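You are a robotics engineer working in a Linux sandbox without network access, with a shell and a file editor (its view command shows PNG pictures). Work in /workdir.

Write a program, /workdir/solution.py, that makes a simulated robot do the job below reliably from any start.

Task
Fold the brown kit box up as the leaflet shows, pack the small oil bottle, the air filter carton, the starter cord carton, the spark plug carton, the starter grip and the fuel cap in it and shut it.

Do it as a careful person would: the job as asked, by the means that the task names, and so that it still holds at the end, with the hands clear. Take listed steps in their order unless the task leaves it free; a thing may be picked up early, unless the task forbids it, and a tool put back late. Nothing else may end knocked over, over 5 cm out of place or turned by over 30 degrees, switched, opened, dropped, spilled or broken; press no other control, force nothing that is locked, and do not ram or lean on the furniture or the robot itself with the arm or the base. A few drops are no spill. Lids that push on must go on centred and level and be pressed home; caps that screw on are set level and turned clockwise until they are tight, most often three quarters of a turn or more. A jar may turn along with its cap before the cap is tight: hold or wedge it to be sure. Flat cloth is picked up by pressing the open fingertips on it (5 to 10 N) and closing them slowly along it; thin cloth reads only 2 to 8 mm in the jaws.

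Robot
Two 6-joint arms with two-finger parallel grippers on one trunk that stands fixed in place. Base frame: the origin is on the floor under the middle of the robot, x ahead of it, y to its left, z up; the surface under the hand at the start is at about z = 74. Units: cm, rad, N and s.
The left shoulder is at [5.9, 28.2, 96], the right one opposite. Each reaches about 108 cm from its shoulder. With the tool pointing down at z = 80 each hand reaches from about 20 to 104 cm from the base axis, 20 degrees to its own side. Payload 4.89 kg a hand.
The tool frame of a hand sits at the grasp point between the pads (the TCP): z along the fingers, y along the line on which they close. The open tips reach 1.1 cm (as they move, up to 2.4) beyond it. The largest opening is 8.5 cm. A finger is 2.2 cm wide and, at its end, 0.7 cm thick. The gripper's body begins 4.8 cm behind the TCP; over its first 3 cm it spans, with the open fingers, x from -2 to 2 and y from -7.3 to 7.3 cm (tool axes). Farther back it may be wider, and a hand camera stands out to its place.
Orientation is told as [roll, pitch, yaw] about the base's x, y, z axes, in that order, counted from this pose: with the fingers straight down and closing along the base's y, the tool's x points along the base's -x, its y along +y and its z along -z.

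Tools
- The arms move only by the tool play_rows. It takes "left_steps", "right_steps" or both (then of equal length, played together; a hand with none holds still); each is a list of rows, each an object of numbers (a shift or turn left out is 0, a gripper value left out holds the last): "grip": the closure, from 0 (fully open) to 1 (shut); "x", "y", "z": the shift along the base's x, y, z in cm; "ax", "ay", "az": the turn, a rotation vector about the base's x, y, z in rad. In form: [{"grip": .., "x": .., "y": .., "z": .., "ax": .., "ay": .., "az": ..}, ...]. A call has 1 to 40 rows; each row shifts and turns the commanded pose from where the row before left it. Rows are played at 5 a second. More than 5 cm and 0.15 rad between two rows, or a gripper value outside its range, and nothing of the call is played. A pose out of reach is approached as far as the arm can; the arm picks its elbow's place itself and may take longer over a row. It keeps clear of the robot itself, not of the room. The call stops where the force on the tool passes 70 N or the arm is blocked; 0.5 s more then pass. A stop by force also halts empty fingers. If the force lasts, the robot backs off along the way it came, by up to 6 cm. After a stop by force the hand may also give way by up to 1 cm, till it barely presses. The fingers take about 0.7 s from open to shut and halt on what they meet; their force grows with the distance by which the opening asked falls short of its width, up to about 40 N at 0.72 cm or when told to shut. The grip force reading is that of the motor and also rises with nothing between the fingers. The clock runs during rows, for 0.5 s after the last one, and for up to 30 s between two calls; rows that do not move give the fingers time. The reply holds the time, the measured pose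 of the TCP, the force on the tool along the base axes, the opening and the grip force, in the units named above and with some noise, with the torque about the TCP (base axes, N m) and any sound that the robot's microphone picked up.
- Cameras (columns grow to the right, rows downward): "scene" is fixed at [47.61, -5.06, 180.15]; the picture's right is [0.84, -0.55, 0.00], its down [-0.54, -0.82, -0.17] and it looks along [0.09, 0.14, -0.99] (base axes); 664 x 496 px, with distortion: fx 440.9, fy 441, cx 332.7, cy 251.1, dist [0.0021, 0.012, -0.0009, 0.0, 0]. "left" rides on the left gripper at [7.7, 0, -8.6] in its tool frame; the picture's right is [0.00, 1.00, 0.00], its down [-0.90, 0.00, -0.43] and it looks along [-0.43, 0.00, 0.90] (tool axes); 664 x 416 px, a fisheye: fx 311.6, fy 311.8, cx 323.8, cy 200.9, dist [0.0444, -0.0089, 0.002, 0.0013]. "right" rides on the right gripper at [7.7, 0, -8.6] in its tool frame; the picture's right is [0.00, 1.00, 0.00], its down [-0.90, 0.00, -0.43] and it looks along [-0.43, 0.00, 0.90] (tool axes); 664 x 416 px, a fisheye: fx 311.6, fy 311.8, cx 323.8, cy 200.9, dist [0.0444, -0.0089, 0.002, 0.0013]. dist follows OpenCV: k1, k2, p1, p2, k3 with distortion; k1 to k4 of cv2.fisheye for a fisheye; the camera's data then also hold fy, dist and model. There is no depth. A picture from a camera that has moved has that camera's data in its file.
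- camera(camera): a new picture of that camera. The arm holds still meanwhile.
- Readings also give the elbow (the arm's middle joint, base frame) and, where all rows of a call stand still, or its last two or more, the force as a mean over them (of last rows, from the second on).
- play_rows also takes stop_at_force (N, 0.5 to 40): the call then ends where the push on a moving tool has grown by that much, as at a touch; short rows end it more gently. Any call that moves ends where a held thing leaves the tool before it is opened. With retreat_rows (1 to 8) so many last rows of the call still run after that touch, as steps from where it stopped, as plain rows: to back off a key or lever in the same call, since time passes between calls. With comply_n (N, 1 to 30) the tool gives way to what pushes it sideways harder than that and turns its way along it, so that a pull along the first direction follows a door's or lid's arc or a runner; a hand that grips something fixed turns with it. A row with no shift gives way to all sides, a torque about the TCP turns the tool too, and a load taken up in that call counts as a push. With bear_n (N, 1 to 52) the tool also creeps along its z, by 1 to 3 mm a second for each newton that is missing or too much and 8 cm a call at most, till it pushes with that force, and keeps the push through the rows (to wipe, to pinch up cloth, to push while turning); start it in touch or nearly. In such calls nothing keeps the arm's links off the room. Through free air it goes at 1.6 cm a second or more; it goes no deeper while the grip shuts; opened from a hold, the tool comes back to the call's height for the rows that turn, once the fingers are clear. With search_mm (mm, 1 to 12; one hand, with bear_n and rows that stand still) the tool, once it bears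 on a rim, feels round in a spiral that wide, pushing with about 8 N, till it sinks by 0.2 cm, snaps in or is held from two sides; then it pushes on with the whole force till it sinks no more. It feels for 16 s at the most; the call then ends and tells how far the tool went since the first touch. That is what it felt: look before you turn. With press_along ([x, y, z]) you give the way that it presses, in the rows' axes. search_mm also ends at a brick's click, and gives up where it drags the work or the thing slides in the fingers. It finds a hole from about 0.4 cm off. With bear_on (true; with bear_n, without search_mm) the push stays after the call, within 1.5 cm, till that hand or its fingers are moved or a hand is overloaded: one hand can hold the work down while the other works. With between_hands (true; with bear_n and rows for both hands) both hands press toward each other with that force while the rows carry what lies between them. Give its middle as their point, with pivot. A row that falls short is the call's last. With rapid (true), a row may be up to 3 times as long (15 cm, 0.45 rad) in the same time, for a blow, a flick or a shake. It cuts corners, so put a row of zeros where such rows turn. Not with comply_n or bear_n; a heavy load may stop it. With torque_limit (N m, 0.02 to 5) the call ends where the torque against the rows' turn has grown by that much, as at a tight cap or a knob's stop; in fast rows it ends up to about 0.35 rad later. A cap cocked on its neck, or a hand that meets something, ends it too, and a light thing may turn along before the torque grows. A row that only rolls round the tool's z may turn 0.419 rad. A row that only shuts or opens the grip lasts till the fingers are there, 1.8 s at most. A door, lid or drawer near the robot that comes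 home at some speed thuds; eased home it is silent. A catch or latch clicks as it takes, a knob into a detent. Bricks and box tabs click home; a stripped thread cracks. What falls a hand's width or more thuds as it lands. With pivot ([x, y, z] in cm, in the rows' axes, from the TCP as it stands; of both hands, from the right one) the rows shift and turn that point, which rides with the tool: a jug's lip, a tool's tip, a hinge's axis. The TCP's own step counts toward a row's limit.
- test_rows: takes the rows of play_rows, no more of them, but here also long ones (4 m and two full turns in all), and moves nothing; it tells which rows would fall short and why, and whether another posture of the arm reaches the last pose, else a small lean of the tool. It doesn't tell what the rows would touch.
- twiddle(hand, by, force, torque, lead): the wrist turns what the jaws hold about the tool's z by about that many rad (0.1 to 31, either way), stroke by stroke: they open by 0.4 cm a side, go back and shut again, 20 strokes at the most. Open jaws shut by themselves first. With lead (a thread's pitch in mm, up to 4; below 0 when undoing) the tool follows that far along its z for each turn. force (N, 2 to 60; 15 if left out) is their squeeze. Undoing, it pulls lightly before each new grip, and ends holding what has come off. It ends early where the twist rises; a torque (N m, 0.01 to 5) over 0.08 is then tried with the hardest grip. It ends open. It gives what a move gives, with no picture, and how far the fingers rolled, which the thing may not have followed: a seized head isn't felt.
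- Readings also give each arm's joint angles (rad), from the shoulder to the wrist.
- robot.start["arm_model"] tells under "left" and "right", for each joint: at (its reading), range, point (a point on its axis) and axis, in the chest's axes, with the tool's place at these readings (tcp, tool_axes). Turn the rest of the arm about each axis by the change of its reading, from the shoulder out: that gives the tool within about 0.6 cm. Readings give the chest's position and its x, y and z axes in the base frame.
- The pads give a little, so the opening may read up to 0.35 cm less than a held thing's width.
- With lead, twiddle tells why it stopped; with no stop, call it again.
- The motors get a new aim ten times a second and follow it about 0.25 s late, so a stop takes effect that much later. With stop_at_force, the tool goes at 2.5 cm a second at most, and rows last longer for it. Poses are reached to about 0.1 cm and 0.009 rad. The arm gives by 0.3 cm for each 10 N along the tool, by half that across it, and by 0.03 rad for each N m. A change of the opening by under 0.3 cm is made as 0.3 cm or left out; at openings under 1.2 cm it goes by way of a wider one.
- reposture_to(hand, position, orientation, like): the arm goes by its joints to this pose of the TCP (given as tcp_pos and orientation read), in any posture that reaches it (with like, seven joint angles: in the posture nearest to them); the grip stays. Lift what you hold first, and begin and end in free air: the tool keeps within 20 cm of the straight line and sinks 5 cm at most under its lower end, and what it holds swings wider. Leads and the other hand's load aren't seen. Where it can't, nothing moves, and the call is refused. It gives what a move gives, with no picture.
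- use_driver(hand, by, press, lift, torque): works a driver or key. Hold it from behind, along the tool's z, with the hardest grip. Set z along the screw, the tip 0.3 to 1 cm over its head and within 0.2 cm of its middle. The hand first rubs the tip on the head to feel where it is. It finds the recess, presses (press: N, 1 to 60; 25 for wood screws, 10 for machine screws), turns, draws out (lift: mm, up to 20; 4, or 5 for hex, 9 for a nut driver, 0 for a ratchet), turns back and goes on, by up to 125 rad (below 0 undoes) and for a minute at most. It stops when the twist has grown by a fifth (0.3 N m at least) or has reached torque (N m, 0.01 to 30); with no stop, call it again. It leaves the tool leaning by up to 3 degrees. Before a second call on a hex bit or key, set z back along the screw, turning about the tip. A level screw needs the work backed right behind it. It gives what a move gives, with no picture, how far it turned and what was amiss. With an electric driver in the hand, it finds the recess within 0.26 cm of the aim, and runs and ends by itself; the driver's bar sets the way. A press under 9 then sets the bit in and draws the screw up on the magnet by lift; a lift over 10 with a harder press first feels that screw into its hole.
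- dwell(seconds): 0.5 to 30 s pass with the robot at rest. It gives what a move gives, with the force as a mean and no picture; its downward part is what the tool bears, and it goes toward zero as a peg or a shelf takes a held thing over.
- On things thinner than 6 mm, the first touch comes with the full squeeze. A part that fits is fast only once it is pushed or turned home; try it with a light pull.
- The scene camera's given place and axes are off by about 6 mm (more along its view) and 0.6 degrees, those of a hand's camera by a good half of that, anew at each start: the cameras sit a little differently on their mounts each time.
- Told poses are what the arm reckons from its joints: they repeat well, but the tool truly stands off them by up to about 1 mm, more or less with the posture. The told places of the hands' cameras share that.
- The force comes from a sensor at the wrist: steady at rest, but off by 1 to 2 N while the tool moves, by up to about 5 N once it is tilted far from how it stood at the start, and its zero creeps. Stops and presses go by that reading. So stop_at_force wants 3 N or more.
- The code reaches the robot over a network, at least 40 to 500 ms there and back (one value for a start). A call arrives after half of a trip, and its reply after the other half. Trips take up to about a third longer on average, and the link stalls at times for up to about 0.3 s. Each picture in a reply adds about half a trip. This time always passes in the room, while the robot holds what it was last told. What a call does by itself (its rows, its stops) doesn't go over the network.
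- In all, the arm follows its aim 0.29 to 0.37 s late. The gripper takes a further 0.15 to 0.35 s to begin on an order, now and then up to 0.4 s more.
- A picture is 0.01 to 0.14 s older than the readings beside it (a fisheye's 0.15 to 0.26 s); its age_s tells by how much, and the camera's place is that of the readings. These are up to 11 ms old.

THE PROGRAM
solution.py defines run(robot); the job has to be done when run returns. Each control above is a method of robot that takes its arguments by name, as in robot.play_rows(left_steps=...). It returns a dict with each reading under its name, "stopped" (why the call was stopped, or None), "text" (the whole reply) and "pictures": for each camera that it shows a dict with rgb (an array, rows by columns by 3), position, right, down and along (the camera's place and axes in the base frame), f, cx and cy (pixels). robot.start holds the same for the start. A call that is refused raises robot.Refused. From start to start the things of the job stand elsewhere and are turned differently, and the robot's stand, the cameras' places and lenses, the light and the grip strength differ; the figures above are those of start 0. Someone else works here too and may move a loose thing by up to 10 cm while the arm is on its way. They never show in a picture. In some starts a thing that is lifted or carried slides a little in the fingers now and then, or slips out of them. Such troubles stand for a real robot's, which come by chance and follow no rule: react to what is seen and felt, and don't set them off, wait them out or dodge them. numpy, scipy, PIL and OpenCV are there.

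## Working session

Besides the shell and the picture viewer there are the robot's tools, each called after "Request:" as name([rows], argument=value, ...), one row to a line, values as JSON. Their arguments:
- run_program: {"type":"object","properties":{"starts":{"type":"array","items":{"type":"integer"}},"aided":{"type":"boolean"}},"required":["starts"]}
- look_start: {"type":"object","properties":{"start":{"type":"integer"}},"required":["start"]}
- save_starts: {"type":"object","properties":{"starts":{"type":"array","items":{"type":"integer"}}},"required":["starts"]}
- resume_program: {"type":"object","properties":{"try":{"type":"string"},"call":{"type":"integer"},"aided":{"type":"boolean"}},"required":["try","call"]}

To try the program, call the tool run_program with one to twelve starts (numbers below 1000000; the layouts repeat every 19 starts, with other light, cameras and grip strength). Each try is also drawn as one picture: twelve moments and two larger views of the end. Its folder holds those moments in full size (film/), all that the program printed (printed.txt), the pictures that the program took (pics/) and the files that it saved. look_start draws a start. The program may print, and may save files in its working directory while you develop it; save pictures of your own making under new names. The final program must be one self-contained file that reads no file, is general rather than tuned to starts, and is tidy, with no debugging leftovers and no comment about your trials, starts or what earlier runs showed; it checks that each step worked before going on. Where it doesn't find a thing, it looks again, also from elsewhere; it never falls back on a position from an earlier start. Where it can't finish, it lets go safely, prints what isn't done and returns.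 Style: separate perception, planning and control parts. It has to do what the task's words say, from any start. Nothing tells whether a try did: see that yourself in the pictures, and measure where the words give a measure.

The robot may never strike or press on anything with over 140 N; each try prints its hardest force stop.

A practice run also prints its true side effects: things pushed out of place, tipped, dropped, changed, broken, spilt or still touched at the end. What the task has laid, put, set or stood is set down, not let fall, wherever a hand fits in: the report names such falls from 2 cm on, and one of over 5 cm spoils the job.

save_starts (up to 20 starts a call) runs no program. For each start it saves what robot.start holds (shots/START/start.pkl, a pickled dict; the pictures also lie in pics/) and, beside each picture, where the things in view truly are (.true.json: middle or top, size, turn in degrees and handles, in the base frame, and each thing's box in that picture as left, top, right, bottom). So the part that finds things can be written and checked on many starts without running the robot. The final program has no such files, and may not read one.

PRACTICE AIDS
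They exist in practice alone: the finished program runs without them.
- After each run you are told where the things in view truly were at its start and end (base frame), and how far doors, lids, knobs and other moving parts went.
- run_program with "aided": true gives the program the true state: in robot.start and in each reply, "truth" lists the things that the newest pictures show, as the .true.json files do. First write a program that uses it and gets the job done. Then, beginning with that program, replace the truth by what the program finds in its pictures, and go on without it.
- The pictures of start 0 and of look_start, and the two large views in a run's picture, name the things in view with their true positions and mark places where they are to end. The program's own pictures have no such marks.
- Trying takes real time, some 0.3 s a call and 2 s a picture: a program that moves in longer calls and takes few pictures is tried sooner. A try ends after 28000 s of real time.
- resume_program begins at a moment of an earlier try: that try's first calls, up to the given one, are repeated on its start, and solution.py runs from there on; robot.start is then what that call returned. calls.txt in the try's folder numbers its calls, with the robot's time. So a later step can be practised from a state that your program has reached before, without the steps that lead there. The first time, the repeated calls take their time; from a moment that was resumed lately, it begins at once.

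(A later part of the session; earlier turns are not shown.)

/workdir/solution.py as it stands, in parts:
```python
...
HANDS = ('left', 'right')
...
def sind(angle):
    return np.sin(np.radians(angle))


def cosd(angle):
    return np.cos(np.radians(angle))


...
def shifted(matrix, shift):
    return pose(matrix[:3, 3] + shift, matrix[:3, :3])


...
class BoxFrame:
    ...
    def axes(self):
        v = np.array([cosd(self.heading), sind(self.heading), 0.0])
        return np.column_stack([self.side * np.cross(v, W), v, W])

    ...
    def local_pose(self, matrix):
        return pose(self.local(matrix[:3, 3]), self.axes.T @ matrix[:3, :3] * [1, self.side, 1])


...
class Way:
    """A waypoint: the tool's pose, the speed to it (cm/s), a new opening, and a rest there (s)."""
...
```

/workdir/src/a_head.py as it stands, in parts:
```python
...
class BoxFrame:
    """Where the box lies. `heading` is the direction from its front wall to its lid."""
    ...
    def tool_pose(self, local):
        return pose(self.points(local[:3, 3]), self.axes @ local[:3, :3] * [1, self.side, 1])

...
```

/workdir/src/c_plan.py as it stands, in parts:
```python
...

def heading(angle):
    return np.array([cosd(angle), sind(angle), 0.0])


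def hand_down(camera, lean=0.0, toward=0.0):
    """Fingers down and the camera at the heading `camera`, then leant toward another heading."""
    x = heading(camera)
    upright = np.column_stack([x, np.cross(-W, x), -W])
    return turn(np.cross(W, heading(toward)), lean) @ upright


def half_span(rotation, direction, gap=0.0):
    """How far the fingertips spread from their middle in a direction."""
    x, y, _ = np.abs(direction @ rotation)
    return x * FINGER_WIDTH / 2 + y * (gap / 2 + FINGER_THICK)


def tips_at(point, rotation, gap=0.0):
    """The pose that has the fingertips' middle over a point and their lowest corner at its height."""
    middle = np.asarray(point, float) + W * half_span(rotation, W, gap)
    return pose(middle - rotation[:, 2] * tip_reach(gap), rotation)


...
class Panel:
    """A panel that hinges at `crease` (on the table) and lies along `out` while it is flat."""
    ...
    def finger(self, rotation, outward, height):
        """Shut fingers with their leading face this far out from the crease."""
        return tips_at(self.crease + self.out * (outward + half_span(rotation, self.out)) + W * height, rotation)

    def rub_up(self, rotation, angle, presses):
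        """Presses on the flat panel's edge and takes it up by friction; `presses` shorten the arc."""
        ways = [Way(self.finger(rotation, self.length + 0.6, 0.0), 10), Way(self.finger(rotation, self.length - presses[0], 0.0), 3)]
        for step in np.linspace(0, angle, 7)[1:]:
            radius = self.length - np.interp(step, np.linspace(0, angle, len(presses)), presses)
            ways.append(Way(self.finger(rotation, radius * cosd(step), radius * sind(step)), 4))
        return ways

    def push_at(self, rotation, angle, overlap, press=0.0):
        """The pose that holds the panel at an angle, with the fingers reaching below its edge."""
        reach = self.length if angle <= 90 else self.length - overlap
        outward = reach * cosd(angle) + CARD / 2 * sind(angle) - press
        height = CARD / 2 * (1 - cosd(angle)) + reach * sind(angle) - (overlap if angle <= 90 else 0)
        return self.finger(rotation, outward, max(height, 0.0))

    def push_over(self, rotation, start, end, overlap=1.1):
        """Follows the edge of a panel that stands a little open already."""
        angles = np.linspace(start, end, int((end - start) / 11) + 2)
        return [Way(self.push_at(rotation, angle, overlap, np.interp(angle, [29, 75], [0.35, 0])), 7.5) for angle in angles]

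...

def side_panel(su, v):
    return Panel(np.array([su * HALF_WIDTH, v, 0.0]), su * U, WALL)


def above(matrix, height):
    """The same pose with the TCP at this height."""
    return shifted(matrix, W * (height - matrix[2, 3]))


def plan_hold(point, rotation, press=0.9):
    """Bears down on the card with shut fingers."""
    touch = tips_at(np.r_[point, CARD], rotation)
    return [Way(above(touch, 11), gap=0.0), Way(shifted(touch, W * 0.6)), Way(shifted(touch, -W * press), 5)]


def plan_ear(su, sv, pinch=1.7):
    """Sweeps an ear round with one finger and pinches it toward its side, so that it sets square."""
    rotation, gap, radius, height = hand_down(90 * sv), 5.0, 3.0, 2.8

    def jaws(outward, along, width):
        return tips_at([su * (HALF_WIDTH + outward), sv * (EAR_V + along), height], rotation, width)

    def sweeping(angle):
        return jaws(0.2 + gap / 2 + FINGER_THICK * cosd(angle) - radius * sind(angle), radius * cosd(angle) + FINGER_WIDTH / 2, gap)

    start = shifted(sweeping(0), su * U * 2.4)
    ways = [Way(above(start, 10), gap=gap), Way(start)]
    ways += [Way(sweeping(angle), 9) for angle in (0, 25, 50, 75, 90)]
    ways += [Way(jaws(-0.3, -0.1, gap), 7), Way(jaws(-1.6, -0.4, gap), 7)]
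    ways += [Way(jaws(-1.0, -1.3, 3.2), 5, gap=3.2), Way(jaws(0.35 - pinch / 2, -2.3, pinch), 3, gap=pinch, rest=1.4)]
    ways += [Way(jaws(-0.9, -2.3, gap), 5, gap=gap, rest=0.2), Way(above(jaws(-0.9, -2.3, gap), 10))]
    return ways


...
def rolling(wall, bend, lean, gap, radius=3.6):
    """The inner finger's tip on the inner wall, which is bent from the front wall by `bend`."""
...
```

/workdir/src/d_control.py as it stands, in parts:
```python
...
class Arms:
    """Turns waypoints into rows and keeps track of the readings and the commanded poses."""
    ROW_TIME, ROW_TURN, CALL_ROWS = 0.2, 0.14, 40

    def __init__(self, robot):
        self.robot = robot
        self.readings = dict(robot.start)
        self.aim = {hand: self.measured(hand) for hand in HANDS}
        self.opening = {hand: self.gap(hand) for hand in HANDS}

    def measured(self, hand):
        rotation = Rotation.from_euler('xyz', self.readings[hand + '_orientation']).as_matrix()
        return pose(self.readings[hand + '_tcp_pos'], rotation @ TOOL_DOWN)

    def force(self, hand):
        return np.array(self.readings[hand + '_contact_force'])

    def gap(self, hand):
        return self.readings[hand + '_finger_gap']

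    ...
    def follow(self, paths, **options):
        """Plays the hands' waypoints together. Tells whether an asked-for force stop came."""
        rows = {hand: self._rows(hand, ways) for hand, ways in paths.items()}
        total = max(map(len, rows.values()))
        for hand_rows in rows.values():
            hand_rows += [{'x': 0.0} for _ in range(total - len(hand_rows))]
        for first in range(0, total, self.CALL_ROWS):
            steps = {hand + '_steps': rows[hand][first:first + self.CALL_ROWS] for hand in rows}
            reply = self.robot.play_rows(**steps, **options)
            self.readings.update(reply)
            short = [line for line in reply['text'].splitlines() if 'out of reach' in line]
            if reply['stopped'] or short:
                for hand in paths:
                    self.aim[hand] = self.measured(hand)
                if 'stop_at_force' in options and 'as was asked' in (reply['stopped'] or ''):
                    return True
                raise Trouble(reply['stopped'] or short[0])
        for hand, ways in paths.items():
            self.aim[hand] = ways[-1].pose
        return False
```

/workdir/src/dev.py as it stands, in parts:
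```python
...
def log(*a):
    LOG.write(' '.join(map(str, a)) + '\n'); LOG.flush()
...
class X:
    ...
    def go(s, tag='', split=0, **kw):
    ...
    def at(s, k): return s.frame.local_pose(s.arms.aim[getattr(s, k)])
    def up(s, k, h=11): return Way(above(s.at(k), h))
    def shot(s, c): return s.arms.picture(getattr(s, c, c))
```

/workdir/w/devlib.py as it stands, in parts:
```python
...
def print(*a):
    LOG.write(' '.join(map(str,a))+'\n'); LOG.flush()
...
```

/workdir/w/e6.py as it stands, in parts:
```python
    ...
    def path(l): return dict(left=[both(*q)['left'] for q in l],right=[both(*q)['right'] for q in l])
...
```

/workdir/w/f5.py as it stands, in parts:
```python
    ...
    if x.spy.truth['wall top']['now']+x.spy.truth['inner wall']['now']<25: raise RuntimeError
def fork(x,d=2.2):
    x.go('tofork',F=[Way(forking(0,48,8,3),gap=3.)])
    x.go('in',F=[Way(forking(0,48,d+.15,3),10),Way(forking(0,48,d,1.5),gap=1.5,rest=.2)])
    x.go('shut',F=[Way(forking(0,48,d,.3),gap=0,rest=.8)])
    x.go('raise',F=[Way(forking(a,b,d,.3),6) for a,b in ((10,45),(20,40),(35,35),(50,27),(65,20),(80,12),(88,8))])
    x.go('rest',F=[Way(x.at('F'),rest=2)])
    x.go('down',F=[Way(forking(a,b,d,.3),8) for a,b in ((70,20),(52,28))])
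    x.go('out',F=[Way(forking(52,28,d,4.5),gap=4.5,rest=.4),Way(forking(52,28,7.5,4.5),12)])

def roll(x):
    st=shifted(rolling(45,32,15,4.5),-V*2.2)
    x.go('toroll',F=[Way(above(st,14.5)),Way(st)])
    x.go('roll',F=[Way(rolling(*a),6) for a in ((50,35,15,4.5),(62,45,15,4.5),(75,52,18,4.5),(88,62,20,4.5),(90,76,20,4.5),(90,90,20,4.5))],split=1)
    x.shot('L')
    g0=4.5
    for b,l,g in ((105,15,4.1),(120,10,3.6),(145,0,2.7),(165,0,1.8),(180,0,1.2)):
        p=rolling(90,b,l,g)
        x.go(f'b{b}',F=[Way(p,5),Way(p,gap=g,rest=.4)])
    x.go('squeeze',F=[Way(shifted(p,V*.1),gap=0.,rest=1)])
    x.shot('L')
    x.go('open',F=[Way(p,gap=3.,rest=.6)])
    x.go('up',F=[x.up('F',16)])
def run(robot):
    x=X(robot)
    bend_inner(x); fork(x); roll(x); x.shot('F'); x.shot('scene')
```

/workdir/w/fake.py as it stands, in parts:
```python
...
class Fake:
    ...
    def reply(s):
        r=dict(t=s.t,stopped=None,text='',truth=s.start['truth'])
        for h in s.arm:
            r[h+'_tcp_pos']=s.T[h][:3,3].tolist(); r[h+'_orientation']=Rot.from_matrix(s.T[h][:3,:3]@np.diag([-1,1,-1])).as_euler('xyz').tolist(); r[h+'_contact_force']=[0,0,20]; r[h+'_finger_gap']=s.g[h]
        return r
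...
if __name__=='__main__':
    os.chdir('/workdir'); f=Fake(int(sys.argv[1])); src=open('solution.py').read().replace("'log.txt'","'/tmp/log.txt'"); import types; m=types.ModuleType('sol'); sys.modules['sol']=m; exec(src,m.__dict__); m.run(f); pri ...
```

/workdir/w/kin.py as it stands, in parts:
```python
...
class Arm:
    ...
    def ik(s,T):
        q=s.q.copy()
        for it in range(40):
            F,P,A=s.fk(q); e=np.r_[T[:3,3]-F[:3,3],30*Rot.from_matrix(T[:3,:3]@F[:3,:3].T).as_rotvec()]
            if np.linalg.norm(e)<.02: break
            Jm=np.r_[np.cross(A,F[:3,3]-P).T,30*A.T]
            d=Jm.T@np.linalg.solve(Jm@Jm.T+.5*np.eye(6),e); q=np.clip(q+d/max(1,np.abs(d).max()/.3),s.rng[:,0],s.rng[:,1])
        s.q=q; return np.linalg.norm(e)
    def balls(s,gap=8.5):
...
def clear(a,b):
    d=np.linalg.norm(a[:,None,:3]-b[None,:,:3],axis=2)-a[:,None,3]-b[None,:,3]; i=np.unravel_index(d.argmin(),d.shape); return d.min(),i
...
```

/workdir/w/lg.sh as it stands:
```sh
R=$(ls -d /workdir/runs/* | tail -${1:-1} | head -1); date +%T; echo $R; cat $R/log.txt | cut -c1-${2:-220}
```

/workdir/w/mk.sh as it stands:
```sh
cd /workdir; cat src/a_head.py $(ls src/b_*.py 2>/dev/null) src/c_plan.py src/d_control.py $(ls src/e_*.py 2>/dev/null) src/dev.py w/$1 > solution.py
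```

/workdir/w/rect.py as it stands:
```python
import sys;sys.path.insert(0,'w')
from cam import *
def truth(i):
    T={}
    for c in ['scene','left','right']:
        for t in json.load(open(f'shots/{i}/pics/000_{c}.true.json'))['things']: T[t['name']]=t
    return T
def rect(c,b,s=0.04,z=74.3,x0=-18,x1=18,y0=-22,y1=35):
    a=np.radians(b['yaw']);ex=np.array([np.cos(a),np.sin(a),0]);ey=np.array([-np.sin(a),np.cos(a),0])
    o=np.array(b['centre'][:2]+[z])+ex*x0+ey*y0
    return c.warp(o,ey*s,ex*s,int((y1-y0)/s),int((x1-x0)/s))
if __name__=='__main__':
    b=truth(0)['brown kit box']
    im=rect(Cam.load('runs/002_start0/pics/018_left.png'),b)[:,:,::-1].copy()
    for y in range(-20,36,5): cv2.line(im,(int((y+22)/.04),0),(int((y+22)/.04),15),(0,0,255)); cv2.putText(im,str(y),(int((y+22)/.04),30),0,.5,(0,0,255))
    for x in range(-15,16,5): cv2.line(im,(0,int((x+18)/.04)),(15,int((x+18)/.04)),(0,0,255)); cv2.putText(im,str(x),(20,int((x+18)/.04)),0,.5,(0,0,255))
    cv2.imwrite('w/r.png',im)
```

```bash
cd /workdir; sh w/lg.sh
```

```text
07:01:16
/workdir/runs/019_start1
#1 to 87s L(-0.0,-19.5,2.4) F(0,-1,1) g0.0 lbe=89 rbe=87 ls=75 rs=72 box=(68.9, 8.2, 74.1, -176.0, 0)
#2 bear 89s L(-0.0,-19.2,2.4) F(1,-11,3) g0.0 box=(68.9, 8.1, 74.1, -176.0, 0)
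right_mean force: [-2.02, -1.36, 19.23]
right_moment: [-0.11, 0.23, 0.1]
right_finger_gap: 0.0
right_gripper_force: 15.2
right_joint angles: [0.332, 0.88, 0.0, 1.408, 2.417, 1.134, -1.281]
right_elbow: [36.69, -30.7, 123.1]
left joints allow a turn about the tool's z of: [3.142, -2.967]
chest position: [-0.06, 0.0, 96.0]
chest axes: [[1.0, 0.0, 0.0006], [0.0, 1.0, -0.0001], [-0.0006, 0.0001, 1.0]]
#3 still 90s L(-0.0,-19.2,2.4) F(1,-11,2) g0.0 box=(69.0, 8.1, 74.1, -176.0, 0)
#4 bear 93s L(-0.0,-18.2,6.0) F(0,-11,3) g0.0 iw=12 wt=13 fw=8 box=(69.0, 8.0, 74.1, -176.0, 0)
#5 still 94s L(-0.0,-18.2,6.1) F(0,-11,3) g0.0 
#6 over0 96s L(-0.0,-16.9,7.0) F(-1,-8,4) g0.0 iw=19 wt=36 fw=1
#7 over1 97s L(-0.0,-15.4,7.6) F(1,-7,8) g0.0 wt=54 fw=0
#8 over2 98s L(-0.0,-14.3,7.5) F(-0,-4,4) g0.0 iw=18 wt=68 rfe=87 lfe=88
#9 over3 99s L(-0.0,-12.7,7.4) F(1,-3,7) g0.0 wt=87
#10 back 101s L(0.0,-20.6,6.3) F(0,-0,0) g0.0 iw=4 wt=32
#11 tofork 103s L(0.0,-20.2,7.9) F(2,-1,1) g3.0 
#12 in 106s L(0.0,-16.3,3.7) F(3,-1,1) g1.5 iw=5 wt=36
#13 shut 108s L(0.0,-16.3,3.7) F(3,1,1) g0.3 iw=7 wt=41
#14 raise 112s L(-0.0,-8.0,10.0) F(-1,-5,0) g0.3 iw=-1 wt=15 fw=83 box=(69.0, 8.1, 74.1, -176.0, 0)
#15 rest 114s L(-0.0,-8.0,10.0) F(-0,-5,-1) g0.3 fw=84
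#16 down 116s L(-0.0,-12.1,8.9) F(-2,-1,0) g0.3 iw=2 wt=28 fw=51
#17 out 118s L(-0.0,-13.0,13.8) F(1,-0,0) g4.5 iw=3 wt=30 fw=44
#18 toroll 120s L(0.0,-18.4,8.6) F(1,-0,1) g4.5 
#19 roll0 121s L(-0.0,-15.3,9.1) F(1,-1,1) g4.5 iw=5 wt=40 fw=47
#20 roll1 122s L(-0.0,-13.1,9.6) F(1,-1,0) g4.5 iw=6 wt=43 fw=60
#21 roll2 124s L(0.0,-11.0,9.2) F(2,-2,1) g4.5 iw=7 wt=50 fw=70
#22 roll3 125s L(0.0,-8.9,8.4) F(2,-2,4) g4.5 wt=58 iw=9 fw=84 rfe=99 lfe=97
#23 roll4 126s L(0.0,-7.5,7.8) F(1,-3,5) g4.5 fw=94 rfe=116 lfe=112
#24 roll5 127s L(0.0,-7.4,7.3) F(2,-3,14) g4.6 wt=62 iw=14 rfe=118 lfe=115
#25  shot right 
#26 b105 129s L(-0.0,-7.1,7.2) F(4,-1,20) g4.4 wt=66 iw=16 fw=93 rfe=120 lfe=116
#27 b120 131s L(0.0,-6.8,6.9) F(4,1,19) g3.8 wt=80 iw=17 fw=91 rfe=122 lfe=115
#28 b145 134s L(-0.0,-6.5,7.3) F(8,7,39) g3.3 iw=18 rfe=121
#29 b165 136s L(-0.0,-6.6,7.2) F(9,16,46) g3.2 wt=79 iw=20 fw=90 rfe=119 lfe=114
#30 b180 138s L(-0.0,-6.9,7.2) F(10,19,48) g3.2 iw=25 fw=87 rfe=115 lfe=109
#31 squeeze 140s L(-0.0,-7.0,7.2) F(9,16,48) g3.2 wt=77 iw=30 fw=86 rfe=112 lfe=108
#32  shot right wt=76
#33 open 141s L(-0.1,-7.2,7.2) F(3,-1,6) g3.2 !! stopped in row 3 (left hand): the held thing left the tool; the commanded pose is now the measured o wt=78 fw=85 rfe=110 lfe=106 box=(69.1, 8.2, 74.1, -176.0, 0)
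```

```bash
cd /workdir; python - <<'EOF'
s=open('src/d_control.py').read()
s=s.replace("""        self.opening = {hand: self.gap(hand) for hand in HANDS}
""","""        self.opening = {hand: self.gap(hand) for hand in HANDS}
        self.adrift = set(HANDS)
""")
s=s.replace("""                for hand in paths:
                    self.aim[hand] = self.measured(hand)
                if""","""                self.aim.update({hand: self.measured(hand) for hand in paths})
                if""")
s=s.replace("""        for hand, ways in paths.items():
            self.aim[hand] = ways[-1].pose
        return False
""","""        for hand, ways in paths.items():
            self.aim[hand] = ways[-1].pose
            if 'bear_n' in options:
                self.adrift.add(hand)
                self.aim[hand] = shifted(self.measured(hand), -self.GIVE * self.force(hand))
            elif hand in self.adrift and np.linalg.norm(self.force(hand)) < 2.0:
                self.adrift.remove(hand)
                self.aim[hand] = self.measured(hand)
        return False
""")
s=s.replace("ROW_TIME, ROW_TURN, CALL_ROWS = 0.2, 0.14, 40","ROW_TIME, ROW_TURN, CALL_ROWS, GIVE = 0.2, 0.14, 40, 0.015")
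open('src/d_control.py','w').write(s)
s=open('src/c_plan.py').read()
i=s.index('    def rub_up'); j=s.index('    def push_at')
s=s[:i]+'''    def approach(self, rotation):
        """Comes down to the table beside the flat panel and closes in on its edge."""
        beside = self.finger(rotation, self.length + 0.9, -0.05)
        return [Way(above(beside, 5), gap=0.0), Way(beside, 10), Way(self.finger(rotation, self.length - 0.1, -0.05), 4)]

    def rub_up(self, rotation):
        """The arc along which the pressing fingers take the edge up by friction."""
        radius = self.length - EDGE_DENT
        return [Way(self.finger(rotation, radius * cosd(angle), radius * sind(angle)), 4) for angle in (7, 14, 21, 28, 35, 42)]

'''+s[j:]
i=s.index('    def push_over'); j=s.index('def side_panel')
s=s[:i]+'''    def push_over(self, rotation, end, tilted=None):
        """Goes on from the rubbed-up edge to the angle `end`, turning the hand to `tilted` meanwhile."""
        angles = np.linspace(58, end, int((end - 58) / 13) + 2)
        return [Way(self.push_at(rotation if tilted is None else blend(rotation, tilted, np.interp(angle, [58, 110], [0, 1])),
                                 angle, np.interp(angle, [58, 85, 110], [0.45, 0.7, 1.1])), 7) for angle in angles]

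    def ease_off(self, rotation, start, end):
        return [Way(self.push_at(rotation, angle, 1.1), 10) for angle in np.linspace(start, end, 5)[1:]]


'''+s[j:]
s=s.replace('def half_span','''def blend(first, second, part):
    return Rotation.from_rotvec(Rotation.from_matrix(second @ first.T).as_rotvec() * part).as_matrix() @ first


def half_span''')
s=s.replace("start = shifted(sweeping(0), su * U * 2.4)","start = shifted(sweeping(0), su * U * 4.0)")
s=s.replace("""Way(jaws(-0.9, -2.3, gap), 5, gap=gap, rest=0.2), Way(above(jaws(-0.9, -2.3, gap), 10))]""","""Way(above(ways[-1].pose, 10), 12)]""")
s=s.replace("def heading(angle):","EDGE_DENT = 0.35\n\n\ndef heading(angle):")
open('src/c_plan.py','w').write(s)
s=open('w/f5.py').read()
fk=s[s.index('def fork'):s.index('def roll')]
open('w/lib1.py','w').write('''
def lift(x,k,p,R):
    x.go('to',**{k:p.approach(R)})
    pa=[float(a) for a in x.frame.axes@-p.out]
    x.go('bear',**{k:[Way(x.at(k),rest=1.2)]},bear_n=14,press_along=pa)
    d=(x.frame.local_pose(x.arms.measured(getattr(x,k)))-p.finger(R,p.length-EDGE_DENT,0))[:3,3]@p.out
    log('delta',round(d,2))
    p=Panel(p.crease+p.out*d,p.out,p.length)
    off=(x.at(k)-p.finger(R,p.length-EDGE_DENT,0))[:3,3]@p.out*p.out
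    x.go('rub',**{k:[Way(shifted(w.pose,off),w.speed) for w in p.rub_up(R)]},bear_n=14,press_along=pa)
    return p
def sides(x):
    x.go('hold',F=plan_hold([0,-.5],hand_down(-90,35,-90)),L=[Way(above(side_panel(1,2).approach(hand_down(90))[0].pose,11),gap=0.)])
    R,Rw=hand_down(90),hand_down(90,16,90)
    for su in (1,-1):
        p=side_panel(su,2.2)
        if su<0: x.go('cross',L=[Way(tips_at([0,6,8],Rw)),Way(above(p.approach(R)[0].pose,11))])
        p=lift(x,'L',p,R)
        w=p.push_over(R,167,Rw)
        x.go('side',L=w[:2])
        x.go('side',L=w[2:]+[Way(w[-1].pose,rest=4)])
        w=p.ease_off(Rw,167,75)
        x.go('ease',L=w+[Way(above(w[-1].pose,11))])
def ears(x,sv,k):
    for su in (-1,1):
        w=plan_ear(su,sv)
        x.go('sweep',**{k:w[:9]}); x.go('pinch',**{k:w[9:11]}); x.go('off',**{k:w[11:]})
def bend_inner(x):
    R=hand_down(0); p=lift(x,'F',Panel(np.array([0,-13.26,0.]),-V,5.65),R)
    x.go('over',F=p.push_over(R,108))
    x.go('back',F=p.ease_off(R,108,40)+[Way(p.finger(R,7,4))])
    if x.spy.truth['wall top']['now']+x.spy.truth['inner wall']['now']<25: raise RuntimeError
'''+fk+'''
def roll(x):
    st=shifted(rolling(45,32,15,4.5),-V*2.2)
    x.go('toroll',F=[Way(above(st,14.5)),Way(st)])
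    x.go('roll',F=[Way(rolling(*a),6) for a in ((50,35,15,4.5),(62,45,15,4.5),(75,52,18,4.5))])
    x.go('roll',F=[Way(rolling(*a),6) for a in ((84,66,20,4.5),(86,80,20,4.5),(87,93,20,4.5))],split=1)
    for b,l,g in ((105,15,4.1),(120,10,3.6),(145,0,2.7),(165,0,1.8),(180,0,1.2)):
        p=rolling(90,b,l,g)
        x.go(f'b{b}',F=[Way(p,5),Way(p,gap=g,rest=.4)])
        if np.linalg.norm(x.arms.force(x.F))>30: raise RuntimeError
    x.go('squeeze',F=[Way(shifted(p,V*.1),gap=0.,rest=1)])
    x.shot('L')
    x.go('open',F=[Way(x.at('F'),gap=3.,rest=.6)])
    x.go('up',F=[x.up('F',16)])
''')
open('w/g1.py','w').write('''
def run(robot):
    x=X(robot); sides(x); x.shot('F'); ears(x,1,'L')
    x.go('swap',F=[x.up('F',12),Way(tips_at([0,-14,10],hand_down(-90)))])
    x.go('hold',L=plan_hold([0,2.3],hand_down(90,26,90))); x.shot('L')
    ears(x,-1,'F')
    x.go('away',F=[Way(tips_at([0,-22,12],hand_down(0)),gap=0.)]); x.shot('F')
    bend_inner(x); fork(x); roll(x); x.shot('F'); x.shot('scene')
''')
EOF
sed -i 's#src/dev.py w/\$1#src/dev.py w/lib1.py w/$1#' w/mk.sh; sh w/mk.sh g1.py; sed 's/    if x.spy.truth.*raise RuntimeError//' solution.py > /tmp/s.py; cp solution.py /tmp/keep.py; cp /tmp/s.py solution.py; python w/fake.py 1; cp /tmp/keep.py solution.py
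```

```text
call 6: clear (np.float64(5.6), 7, (36, 35)) reach 0.0 j7 1.20 low 2.8
call 8: clear (np.float64(7.3), 2, (25, 35)) reach 28.1 j7 1.29 low 2.8
call 9: clear (np.float64(7.5), 0, (29, 29)) reach 25.4 j7 1.23 low 2.8
call 10: clear (np.float64(7.8), 0, (29, 29)) reach 14.2 j7 1.23 low 2.8
call 11: clear (np.float64(7.3), 3, (29, 29)) reach 14.9 j7 1.23 low 2.8
call 13: clear (np.float64(5.6), 7, (32, 31)) reach 0.0 j7 1.28 low 2.8
call 51: clear (np.float64(5.3), 0, (26, 25)) reach 0.0 j7 0.22 low 5.1
call 52: clear (np.float64(4.0), 1, (26, 25)) reach 0.0 j7 0.28 low 5.1
call 53: clear (np.float64(4.6), 0, (26, 25)) reach 0.0 j7 0.27 low 5.1
call 54: clear (np.float64(5.3), 0, (26, 25)) reach 0.0 j7 0.27 low 5.1
call 55: clear (np.float64(5.6), 0, (26, 25)) reach 0.0 j7 0.27 low 5.1
call 57: clear (np.float64(4.9), 0, (26, 25)) reach 0.0 j7 0.27 low 5.1
call 58: clear (np.float64(5.8), 0, (26, 25)) reach 0.0 j7 0.27 low 5.1
calls 60 time 126.19999999999999
```

```bash
cd /workdir; sed -i "s/'_contact_force'\]=\[0,0,20\]/'_contact_force']=[0,0,0]/" w/fake.py; sed -i "s/src=open('solution.py').read()/src=open('solution.py').read().replace('raise RuntimeError','pass')/" w/fake.py; python w/fake.py 4
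```

```text
call 6: clear (np.float64(5.6), 7, (35, 35)) reach 0.0 j7 1.10 low 2.8
call 13: clear (np.float64(5.6), 7, (31, 31)) reach 0.0 j7 1.20 low 2.8
call 51: clear (np.float64(5.3), 0, (26, 25)) reach 0.0 j7 0.17 low 4.8
call 52: clear (np.float64(4.0), 1, (26, 25)) reach 0.0 j7 0.23 low 4.8
call 53: clear (np.float64(4.6), 0, (26, 25)) reach 0.0 j7 0.23 low 4.8
call 54: clear (np.float64(5.3), 0, (26, 25)) reach 0.0 j7 0.22 low 4.8
call 55: clear (np.float64(5.6), 0, (26, 25)) reach 0.0 j7 0.22 low 4.8
call 57: clear (np.float64(4.9), 0, (26, 25)) reach 0.0 j7 0.22 low 4.8
call 58: clear (np.float64(5.8), 0, (26, 25)) reach 0.0 j7 0.22 low 4.8
calls 60 time 125.8
```

Request:
run_program(starts=[4], aided=true)

```text
start 4: the program ran to its end; ended at 135 s after 60 calls; force stops 0; side effects: kit box is still touched; picture: runs/020_start4/film.png
truly, at the start (base frame, cm): brown kit box middle [64.4, 8.4, 74.1], turned -179.0 degrees; small oil bottle middle [76.1, -42.4, 75.0], turned 160.0 degrees; brown kit box inside top [64.4, 8.2, 74.3], turned -179.0 degrees; air filter carton middle [81.6, 31.7, 75.0], turned 82.0 degrees; starter cord carton middle [56.7, 35.0, 75.0], turned 38.0 degrees; spark plug carton middle [48.7, 31.8, 75.1], turned 99.0 degrees; starter grip middle [81.1, -28.2, 74.9], turned -42.0 degrees; fuel cap middle [56.1, -30.8, 75.0], turned -113.0 degrees; brown kit box lid flap middle [64.7, -22.3, 74.1], turned to 0.0 degrees (shut 90.0, open 0.0); brown kit box right lid wing middle [52.4, -13.0, 74.1], turned to 0.0 degrees (shut 90.0, open 0.0); brown kit box lid middle [64.6, -12.5, 74.1], turned to 0.0 degrees (shut 90.0, open 0.0); brown kit box right front ear middle [51.1, 19.0, 74.1], turned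 to -0.0 degrees (shut 90.0, open 0.0); brown kit box inner wall middle [64.2, 24.9, 74.1], turned to -0.0 degrees (shut 90.0, open 0.0); brown kit box wall top middle [64.2, 22.0, 74.1], turned to -0.0 degrees (shut 90.0, open 0.0); brown kit box front wall middle [64.3, 19.1, 74.1], turned to -0.0 degrees (shut 90.0, open 0.0); brown kit box back wall middle [64.5, -2.3, 74.1], turned to -0.0 degrees (shut 90.0, open 0.0)
truly, at the end (base frame, cm): brown kit box middle [64.7, 8.4, 74.1], turned -179.0 degrees; small oil bottle middle [76.1, -42.4, 75.0], turned 160.0 degrees; brown kit box inside top [64.7, 8.2, 74.3], turned -179.0 degrees; air filter carton middle [81.6, 31.7, 75.0], turned 82.0 degrees; starter cord carton middle [56.7, 35.0, 75.0], turned 38.0 degrees; spark plug carton middle [48.7, 31.8, 75.1], turned 99.0 degrees; starter grip middle [81.1, -28.2, 74.9], turned -42.0 degrees; fuel cap middle [56.1, -30.8, 75.0], turned -113.0 degrees; brown kit box back wall middle [64.8, -2.3, 74.1], turned to 0.1 degrees (shut 90.0, open 0.0); brown kit box inner wall middle [64.6, 17.2, 80.2], turned to 6.8 degrees (shut 90.0, open 0.0); brown kit box wall top middle [64.5, 19.4, 78.4], turned to 83.5 degrees (shut 90.0, open 0.0); brown kit box front wall middle [64.6, 18.1, 76.2], turned to 52.1 degrees (shut 90.0, open 0.0); brown kit box right side middle [51.5, 8.2, 74.3], turned to 3.0 degrees (shut 90.0, open 0.0); brown kit box left side middle [77.9, 8.6, 74.2], turned to 0.1 degrees (shut 90.0, open 0.0); brown kit box right back ear middle [51.6, -2.4, 74.3], turned to 0.0 degrees (shut 90.0, open 0.0); brown kit box left back ear middle [78.0, -2.1, 74.2], turned to 0.1 degrees (shut 90.0, open 0.0)
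truly, parts that move: brown kit box lid flap turns from 90 (shut) to 0 (open) degrees: 0 at the start, 0 to 0 on the way, 0 at the end; brown kit box right lid wing turns from 90 (shut) to 0 (open) degrees: 0 at the start, 0 to 0 on the way, 0 at the end; brown kit box lid turns from 90 (shut) to 0 (open) degrees: 0 at the start, 0 to 0 on the way, 0 at the end; brown kit box right front ear turns from 90 (shut) to 0 (open) degrees: -0 at the start, -0 to -0 on the way, -0 at the end; brown kit box inner wall turns from 90 (shut) to 0 (open) degrees: -0 at the start, -1.6 to 21.1 on the way, 6.8 at the end; brown kit box wall top turns from 90 (shut) to 0 (open) degrees: -0 at the start, -0 to 142 on the way, 83.5 at the end; brown kit box front wall turns from 90 (shut) to 0 (open) degrees: -0 at the start, -0.1 to 92.6 on the way, 52.1 at the end; brown kit box back wall turns from 90 (shut) to 0 (open) degrees: -0 at the start, -0 to 0.1 on the way, 0.1 at the end
```

```bash
cd /workdir; sh w/lg.sh
```

```text
07:09:41
/workdir/runs/020_start4
#1 hold 4s L(0.0,-1.9,2.8) F(4,0,18) g0.0 R(17.3,2.1,11.1) F(1,-0,0) g0.0 box=(64.4, 8.4, 74.1, -179.0, 0)
#2 to 6s R(16.4,2.2,2.4) F(2,-0,1) g0.0 
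#3 bear 8s R(16.0,2.2,2.4) F(11,1,2) g0.0 box=(64.7, 8.5, 74.1, -179.0, 0)
delta -0.14
#4 rub 10s R(14.7,2.2,5.6) F(1,0,0) g0.0 rs=3 box=(64.8, 8.5, 74.1, -179.0, 0)
#5 side 12s R(13.0,2.4,6.8) F(1,-0,0) g0.0 
#6 side 18s R(7.4,2.8,3.8) F(2,0,-0) g0.0 box=(64.7, 8.5, 74.1, -179.0, 0)
#7 ease 20s R(12.7,2.8,11.0) F(1,-0,0) g0.0 
#8 cross 23s R(-17.2,2.2,11.0) F(1,-0,-0) g0.0 
#9 to 25s R(-16.5,2.3,2.5) F(-6,0,0) g0.0 box=(64.6, 8.5, 74.1, -179.0, 0)
#10 bear 27s R(-15.6,2.2,2.7) F(-2,-1,4) g0.0 box=(64.5, 8.5, 74.1, -179.0, 0)
delta -0.55
#11 rub 29s R(-12.2,2.2,5.4) F(0,-0,0) g0.0 
#12 side 31s R(-12.7,2.4,6.8) F(1,-1,0) g0.0 
#13 side 37s R(-6.9,2.9,3.8) F(1,-0,1) g0.0 
#14 ease 39s R(-12.3,2.9,11.0) F(2,0,1) g0.0 
#15  shot left 
#16 sweep 43s R(-9.1,7.5,4.9) F(0,0,1) g5.0 
#17 pinch 46s R(-10.2,5.5,5.3) F(1,-0,0) g1.6 
#18 off 47s R(-10.1,5.5,10.0) F(1,0,-0) g1.6 
#19 sweep 52s R(9.1,7.4,5.0) F(1,0,0) g5.1 
#20 pinch 55s R(10.1,5.5,5.2) F(1,-0,-0) g1.7 
#21 off 56s R(10.1,5.5,10.0) F(0,0,-0) g1.7 
#22 swap 58s L(0.0,-14.0,12.5) F(0,1,0) g0.0 
#23 hold 61s R(-0.1,3.3,2.9) F(8,1,20) g0.0 
#24  shot right 
#25 sweep 65s L(-9.1,-7.5,4.9) F(-0,-0,0) g5.0 box=(64.6, 8.5, 74.1, -179.0, 0)
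#26 pinch 68s L(-10.1,-5.6,5.2) F(0,-0,0) g1.6 
#27 off 70s L(-10.1,-5.6,9.9) F(1,-0,0) g1.6 
#28 sweep 74s L(9.0,-7.4,4.8) F(1,-0,0) g5.1 
#29 pinch 77s L(10.1,-5.6,5.2) F(-0,-0,0) g1.7 
#30 off 78s L(10.2,-5.5,9.9) F(0,0,-0) g1.7 
#31 away 81s L(0.0,-22.1,14.3) F(-0,0,-0) g0.0 
#32  shot left 
#33 to 84s L(-0.0,-19.6,2.4) F(0,-1,1) g0.0 
#34 bear 86s L(-0.1,-19.2,2.4) F(0,-12,2) g0.0 box=(64.6, 8.4, 74.1, -179.0, 0)
delta -0.02
#35 rub 88s L(-0.0,-18.3,6.1) F(-2,-10,3) g0.0 iw=12 wt=13 fw=8 box=(64.6, 8.3, 74.1, -179.0, 0)
#36 over 90s L(0.1,-12.5,7.3) F(2,-1,9) g0.0 iw=21 wt=88 fw=0
#37 back 92s L(0.0,-20.7,6.3) F(0,1,0) g0.0 iw=6 wt=34
#38 tofork 94s L(0.0,-20.3,8.0) F(1,-0,-0) g3.0 
#39 in 96s L(-0.0,-16.5,3.7) F(2,-1,0) g1.5 wt=36
#40 shut 99s L(0.0,-16.5,3.7) F(0,-1,0) g0.3 iw=7 wt=40 fw=1 box=(64.6, 8.4, 74.1, -179.0, 0)
#41 raise 102s L(0.1,-8.1,10.0) F(3,-5,0) g0.3 iw=-2 wt=14 fw=84 box=(64.7, 8.4, 74.1, -179.0, 0)
#42 rest 105s L(0.0,-8.0,10.0) F(0,-4,-4) g0.3 wt=13 fw=85
#43 down 107s L(-0.0,-12.2,8.8) F(1,-1,1) g0.3 iw=2 wt=27 fw=51
#44 out 109s L(0.1,-13.0,13.8) F(0,-0,-1) g4.5 iw=4 wt=28 fw=45
#45 toroll 111s L(0.0,-18.4,8.7) F(-0,-1,1) g4.5 
#46 roll 113s L(0.1,-11.0,9.3) F(-0,-2,0) g4.5 iw=7 wt=48 fw=72
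#47 roll0 114s L(0.0,-9.3,8.3) F(-0,-2,2) g4.5 wt=60 iw=9 fw=80
#48 roll1 115s L(0.0,-8.1,7.7) F(-0,-2,2) g4.5 wt=64 iw=10 fw=90
#49 roll2 116s L(0.0,-7.8,6.9) F(0,-1,4) g4.5 wt=74 iw=12 fw=91
#50 b105 118s L(0.0,-7.3,6.5) F(-1,-0,4) g4.2 wt=83 iw=14 fw=93
#51 b120 120s L(0.1,-7.1,6.1) F(1,0,5) g3.7 wt=95 iw=15 fw=92
#52 b145 123s L(0.0,-7.1,5.6) F(-1,0,5) g2.7 wt=118 fw=88
#53 b165 125s L(0.1,-7.6,5.2) F(-1,1,3) g1.9 wt=135 fw=87 iw=16
#54 b180 128s L(0.0,-7.9,5.1) F(-1,2,6) g1.9 wt=141 fw=84 iw=12
#55 squeeze 130s L(0.0,-7.9,5.2) F(2,-0,6) g1.8 wt=142 iw=11
#56  shot right 
#57 open 133s L(0.1,-7.9,5.2) F(-0,0,2) g3.0 wt=133 iw=10 fw=77
#58 up 134s L(0.1,-7.9,16.0) F(-1,-0,-0) g2.9 iw=7 wt=84 fw=52
#59  shot left 
#60  shot scene 
```

```bash
cd /workdir; cat > w/g2.py <<'EOF'
def run(robot):
    x=X(robot)
    x.go('hold',F=plan_hold([-3,-.5],hand_down(0,38,-90),1.0),L=[Way(above(side_panel(1,1).approach(hand_down(0))[0].pose,8),gap=0.)])
    p=side_panel(1,-.5)
    def rep(tag):
        m=x.frame.local_pose(x.arms.measured(x.L)); a=x.spy.truth['right side']['now']; F=x.arms.force(x.L)@x.frame.axes
        b=x.spy.truth['brown kit box']['centre']
        log(f'>> {tag} u={m[0,3]:.2f} tip={m[2,3]-2.4:.2f} a={a} corner={.15+5.1*sind(a)-.15*cosd(a):.2f} F={F} box={b}')
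    x.shot('L')
    for cam,N,z,top in ((0,9,-.05,13),(0,14,-.05,13),(0,14,-.2,13),(0,19,-.1,13),(90,14,-.2,13),(0,15,-.1,42)):
        R=hand_down(cam); log('>> ---',cam,N,z)
        b=p.finger(R,6.2,z)
        x.go('to',L=[Way(above(b,3.5)),Way(b,8),Way(p.finger(R,5.2,z),4)]); rep('near')
        pa=[float(a) for a in x.frame.axes@-p.out]
        x.go('bear',L=[Way(x.at('L'),rest=1.6)],bear_n=N,press_along=pa); rep('press')
        s=x.at('L'); last=0
        for a in (4,8,13,20,30,42):
            if a>top: break
            x.go('rub',L=[Way(shifted(x.at('L'),U*4.8*(cosd(a)-cosd(last))+W*4.8*(sind(a)-sind(last))),4)],bear_n=N,press_along=pa); rep(a); last=a
        x.go('off',L=[Way(p.finger(R,6.5,1.),6)]); rep('off')
EOF
sh w/mk.sh g2.py; python w/fake.py 4 2>&1 | tail -3
```

```text
  File "<string>", line 441, in run
  File "<string>", line 434, in rep
KeyError: 'right side'
```

Request:
run_program(starts=[4], aided=true)

```text
start 4: the program ran to its end; ended at 64 s after 41 calls; force stops 0; side effects: kit box is still touched; picture: runs/021_start4/film.png
truly, at the start (base frame, cm): brown kit box middle [64.4, 8.4, 74.1], turned -179.0 degrees; small oil bottle middle [76.1, -42.4, 75.0], turned 160.0 degrees; brown kit box inside top [64.4, 8.2, 74.3], turned -179.0 degrees; air filter carton middle [81.6, 31.7, 75.0], turned 82.0 degrees; starter cord carton middle [56.7, 35.0, 75.0], turned 38.0 degrees; spark plug carton middle [48.7, 31.8, 75.1], turned 99.0 degrees; starter grip middle [81.1, -28.2, 74.9], turned -42.0 degrees; fuel cap middle [56.1, -30.8, 75.0], turned -113.0 degrees; brown kit box lid flap middle [64.7, -22.3, 74.1], turned to 0.0 degrees (shut 90.0, open 0.0); brown kit box right lid wing middle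 [52.4, -13.0, 74.1], turned to 0.0 degrees (shut 90.0, open 0.0); brown kit box lid middle [64.6, -12.5, 74.1], turned to 0.0 degrees (shut 90.0, open 0.0); brown kit box right front ear middle [51.1, 19.0, 74.1], turned to -0.0 degrees (shut 90.0, open 0.0); brown kit box inner wall middle [64.2, 24.9, 74.1], turned to -0.0 degrees (shut 90.0, open 0.0); brown kit box wall top middle [64.2, 22.0, 74.1], turned to -0.0 degrees (shut 90.0, open 0.0); brown kit box front wall middle [64.3, 19.1, 74.1], turned to -0.0 degrees (shut 90.0, open 0.0); brown kit box back wall middle [64.5, -2.3, 74.1], turned to -0.0 degrees (shut 90.0, open 0.0)
truly, at the end (base frame, cm): brown kit box middle [65.4, 8.4, 74.1], turned -179.0 degrees; small oil bottle middle [76.1, -42.4, 75.0], turned 160.0 degrees; brown kit box inside top [65.4, 8.2, 74.3], turned -179.0 degrees; air filter carton middle [81.6, 31.7, 75.0], turned 82.0 degrees; starter cord carton middle [56.7, 35.0, 75.0], turned 38.0 degrees; spark plug carton middle [48.7, 31.8, 75.1], turned 99.0 degrees; starter grip middle [81.1, -28.2, 74.9], turned -42.0 degrees; fuel cap middle [56.1, -30.8, 75.0], turned -113.0 degrees; brown kit box right side middle [52.3, 8.2, 74.7], turned to 13.5 degrees (shut 90.0, open 0.0); brown kit box front wall middle [65.3, 19.1, 74.2], turned to 0.1 degrees (shut 90.0, open 0.0); brown kit box left side middle [78.7, 8.6, 74.2], turned to 0.1 degrees (shut 90.0, open 0.0); brown kit box wall top middle [65.3, 22.0, 74.2], turned to -0.0 degrees (shut 90.0, open 0.0); brown kit box right front ear middle [52.2, 18.9, 74.7], turned to 0.0 degrees (shut 90.0, open 0.0); brown kit box right back ear middle [52.5, -2.5, 74.8], turned to 0.2 degrees (shut 90.0, open 0.0); brown kit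 box back wall middle [65.6, -2.4, 74.1], turned to 0.0 degrees (shut 90.0, open 0.0); brown kit box left front ear middle [78.5, 19.3, 74.2], turned to 0.2 degrees (shut 90.0, open 0.0)
truly, parts that move: brown kit box lid flap turns from 90 (shut) to 0 (open) degrees: 0 at the start, 0 to 0 on the way, 0 at the end; brown kit box right lid wing turns from 90 (shut) to 0 (open) degrees: 0 at the start, 0 to 0 on the way, 0 at the end; brown kit box lid turns from 90 (shut) to 0 (open) degrees: 0 at the start, 0 to 0 on the way, 0 at the end; brown kit box right front ear turns from 90 (shut) to 0 (open) degrees: -0 at the start, -0 to -0 on the way, 0 at the end; brown kit box inner wall turns from 90 (shut) to 0 (open) degrees: -0 at the start, -0 to -0 on the way, -0 at the end; brown kit box wall top turns from 90 (shut) to 0 (open) degrees: -0 at the start, -0 to -0 on the way, -0 at the end; brown kit box front wall turns from 90 (shut) to 0 (open) degrees: -0 at the start, -0 to 0.1 on the way, 0.1 at the end; brown kit box back wall turns from 90 (shut) to 0 (open) degrees: -0 at the start, -0 to -0 on the way, 0 at the end
```

```bash
cd /workdir; sh w/lg.sh | grep -v '^#'
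```

```text
07:14:52
/workdir/runs/021_start4
>> --- 0 9 -0.05
>> near u=16.96 tip=-0.02 a=0.0 corner=0.00 F=[ 2.3  -0.14  1.9 ] box=[64.4, 8.4, 74.1]
>> press u=16.76 tip=-0.01 a=-0.0 corner=0.00 F=[8.43 1.55 3.9 ] box=[64.5, 8.4, 74.1]
>> 4 u=16.69 tip=0.20 a=2.2 corner=0.20 F=[ 5.28 -0.99 -1.4 ] box=[64.5, 8.4, 74.1]
>> 8 u=16.64 tip=0.46 a=5.2 corner=0.46 F=[ 6.59 -0.42 -1.3 ] box=[64.6, 8.4, 74.1]
>> 13 u=16.52 tip=0.83 a=9.3 corner=0.83 F=[ 8.3  -0.04 -1.7 ] box=[64.6, 8.4, 74.1]
>> off u=18.06 tip=1.15 a=0.0 corner=0.00 F=[ 0.9  -0.12  0.  ] box=[64.6, 8.4, 74.1]
>> --- 0 14 -0.05
>> near u=16.99 tip=0.00 a=0.0 corner=0.00 F=[1.31 0.38 0.3 ] box=[64.6, 8.4, 74.1]
>> press u=16.42 tip=0.02 a=-0.0 corner=0.00 F=[12.73  1.68  2.4 ] box=[64.8, 8.4, 74.1]
>> 4 u=16.40 tip=0.18 a=1.8 corner=0.16 F=[12.02  0.79 -0.1 ] box=[64.8, 8.4, 74.1]
>> 8 u=16.32 tip=0.50 a=5.1 corner=0.45 F=[13.1   0.07 -0.9 ] box=[64.9, 8.4, 74.1]
>> 13 u=16.26 tip=0.87 a=9.4 corner=0.83 F=[12.5  -0.22 -1.  ] box=[64.9, 8.4, 74.1]
>> off u=17.99 tip=1.22 a=0.0 corner=0.00 F=[ 0.6  -0.11  0.1 ] box=[64.8, 8.4, 74.1]
>> --- 0 14 -0.2
>> near u=17.00 tip=0.00 a=0.0 corner=0.00 F=[4.22 1.13 6.2 ] box=[64.8, 8.4, 74.1]
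>> press u=16.39 tip=-0.01 a=-0.0 corner=0.00 F=[13.9  -0.04  8.1 ] box=[64.8, 8.4, 74.1]
>> 4 u=16.37 tip=0.01 a=0.0 corner=0.00 F=[11.78 -1.51  1.2 ] box=[64.8, 8.4, 74.1]
>> 8 u=16.35 tip=0.22 a=2.5 corner=0.22 F=[13.01  0.47  0.2 ] box=[64.9, 8.4, 74.1]
>> 13 u=16.27 tip=0.63 a=7.0 corner=0.62 F=[13.4  -0.33 -1.4 ] box=[64.9, 8.4, 74.1]
>> off u=17.97 tip=1.26 a=0.3 corner=0.03 F=[ 0.19 -0.4   0.3 ] box=[64.9, 8.4, 74.1]
>> --- 0 19 -0.1
>> near u=16.97 tip=-0.02 a=0.3 corner=0.03 F=[ 2.9  -0.15  2.8 ] box=[64.9, 8.4, 74.1]
>> press u=16.32 tip=-0.01 a=0.1 corner=0.01 F=[17.11  0.4   6.5 ] box=[64.9, 8.4, 74.1]
>> 4 u=16.09 tip=0.07 a=0.9 corner=0.08 F=[11.2  0.   0.5] box=[65.1, 8.4, 74.1]
>> 8 u=15.98 tip=0.38 a=4.1 corner=0.37 F=[14.    0.06 -0.4 ] box=[65.2, 8.4, 74.1]
>> 13 u=15.78 tip=0.75 a=8.2 corner=0.73 F=[13.61  0.56 -1.1 ] box=[65.4, 8.4, 74.1]
>> off u=17.89 tip=1.21 a=0.5 corner=0.04 F=[ 0.7  -0.01  0.7 ] box=[65.3, 8.4, 74.1]
>> --- 90 14 -0.2
>> near u=16.65 tip=-0.02 a=0.5 corner=0.04 F=[4.1  0.13 5.7 ] box=[65.3, 8.4, 74.1]
>> press u=15.39 tip=0.00 a=0.4 corner=0.04 F=[ 5.89 -0.4   4.2 ] box=[65.3, 8.4, 74.1]
>> 4 u=15.29 tip=0.08 a=1.3 corner=0.12 F=[ 9.97 -1.57 -0.1 ] box=[65.3, 8.4, 74.1]
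>> 8 u=15.25 tip=0.30 a=4.0 corner=0.36 F=[12.42  0.78 -0.6 ] box=[65.3, 8.4, 74.1]
>> 13 u=15.18 tip=0.71 a=8.7 corner=0.77 F=[13.   -0.03 -1.1 ] box=[65.4, 8.4, 74.1]
>> off u=17.56 tip=1.27 a=0.2 corner=0.02 F=[0.  0.2 0.8] box=[65.3, 8.4, 74.1]
>> --- 0 15 -0.1
>> near u=17.00 tip=-0.03 a=0.2 corner=0.02 F=[2.81 0.55 3.7 ] box=[65.3, 8.4, 74.1]
>> press u=15.90 tip=0.00 a=0.1 corner=0.01 F=[12.29 -0.61  4.9 ] box=[65.3, 8.4, 74.1]
>> 4 u=15.88 tip=0.03 a=0.5 corner=0.04 F=[12.61  0.28 -0.5 ] box=[65.3, 8.4, 74.1]
>> 8 u=15.80 tip=0.39 a=4.2 corner=0.37 F=[13.59 -0.54  0.  ] box=[65.4, 8.4, 74.1]
>> 13 u=15.74 tip=0.72 a=8.3 corner=0.74 F=[14.22  0.75 -0.6 ] box=[65.4, 8.4, 74.1]
>> 20 u=15.58 tip=1.33 a=15.2 corner=1.34 F=[14.2   0.15 -1.3 ] box=[65.4, 8.4, 74.1]
>> 30 u=15.25 tip=2.17 a=25.3 corner=2.19 F=[13.51  0.36  0.9 ] box=[65.5, 8.4, 74.1]
>> 42 u=14.76 tip=3.09 a=37.4 corner=3.13 F=[11.61  0.7   3.  ] box=[65.5, 8.4, 74.1]
>> off u=17.97 tip=1.10 a=13.5 corner=1.19 F=[0.81 0.49 0.3 ] box=[65.4, 8.4, 74.1]
```

```bash
cd /workdir; cat > w/off.py <<'EOF'
import sys,types,numpy as np
sys.path.insert(0,'/workdir/w')
from kin import Arm,clear
m=types.ModuleType('sol'); sys.modules['sol']=m
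exec(''.join(open('/workdir/src/'+f).read() for f in('a_head.py','c_plan.py')),m.__dict__)
globals().update({k:v for k,v in m.__dict__.items() if not k.startswith('__')})
def check(frame,F,L,gF=0,gL=0):
    a,b=Arm(frame.front_hand),Arm(frame.lid_hand); out=(99,);e=0
    for k in range(max(len(F),len(L))):
        for arm,P in((a,F),(b,L)):
            T=frame.tool_pose(P[min(k,len(P)-1)]); r=arm.ik(T)
            if r>.1: r=arm.ik(T)
            e=max(e,r)
        c=clear(a.balls(gF),b.balls(gL)); out=min(out,(round(float(c[0]),1),k,tuple(map(int,c[1]))))
    return out,round(float(e),1)
EOF
cat > /tmp/t.py <<'EOF'
from off import *
for fr in (BoxFrame(63,7,-90),BoxFrame(58,-7,90)):
 for su in (1,-1):
  for hu,hv,hl,wv,wl in((0,-.5,38,2,16),(2.5,-.5,38,2,16),(4,-.5,38,2,16),(2.5,-.5,38,1.5,20),(0,-1,40,2,20),(2.5,-1,40,2,20)):
    H=[tips_at([-su*hu,hv,0],hand_down(0,hl,-90))]; p=side_panel(su,wv); R=hand_down(0)
    w=[q.pose for q in p.approach(R)+p.rub_up(R)+p.push_over(R,167,hand_down(0,wl,90))]
    print(fr.side,su,hu,hv,hl,wv,wl,check(fr,H,w))
EOF
cd w; python /tmp/t.py 2>&1 || PYTHONPATH=. python /tmp/t.py
```

```text
Traceback (most recent call last):
  File "/tmp/t.py", line 1, in <module>
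    from off import *
ModuleNotFoundError: No module named 'off'Traceback (most recent call last):
  File "/tmp/t.py", line 1, in <module>
    from off import *
  File "/workdir/w/off.py", line 5, in <module>
    exec(''.join(open('/workdir/src/'+f).read() for f in('a_head.py','c_plan.py')),m.__dict__)
    ~~~~^^^^^^^^^^^^^^^^^^^^^^^^^^^^^^^^^^^^^^^^^^^^^^^^^^^^^^^^^^^^^^^^^^^^^^^^^^^^^^^^^^^^^^
  File "<string>", line 10, in <module>
ModuleNotFoundError: No module named 'cv2'
```

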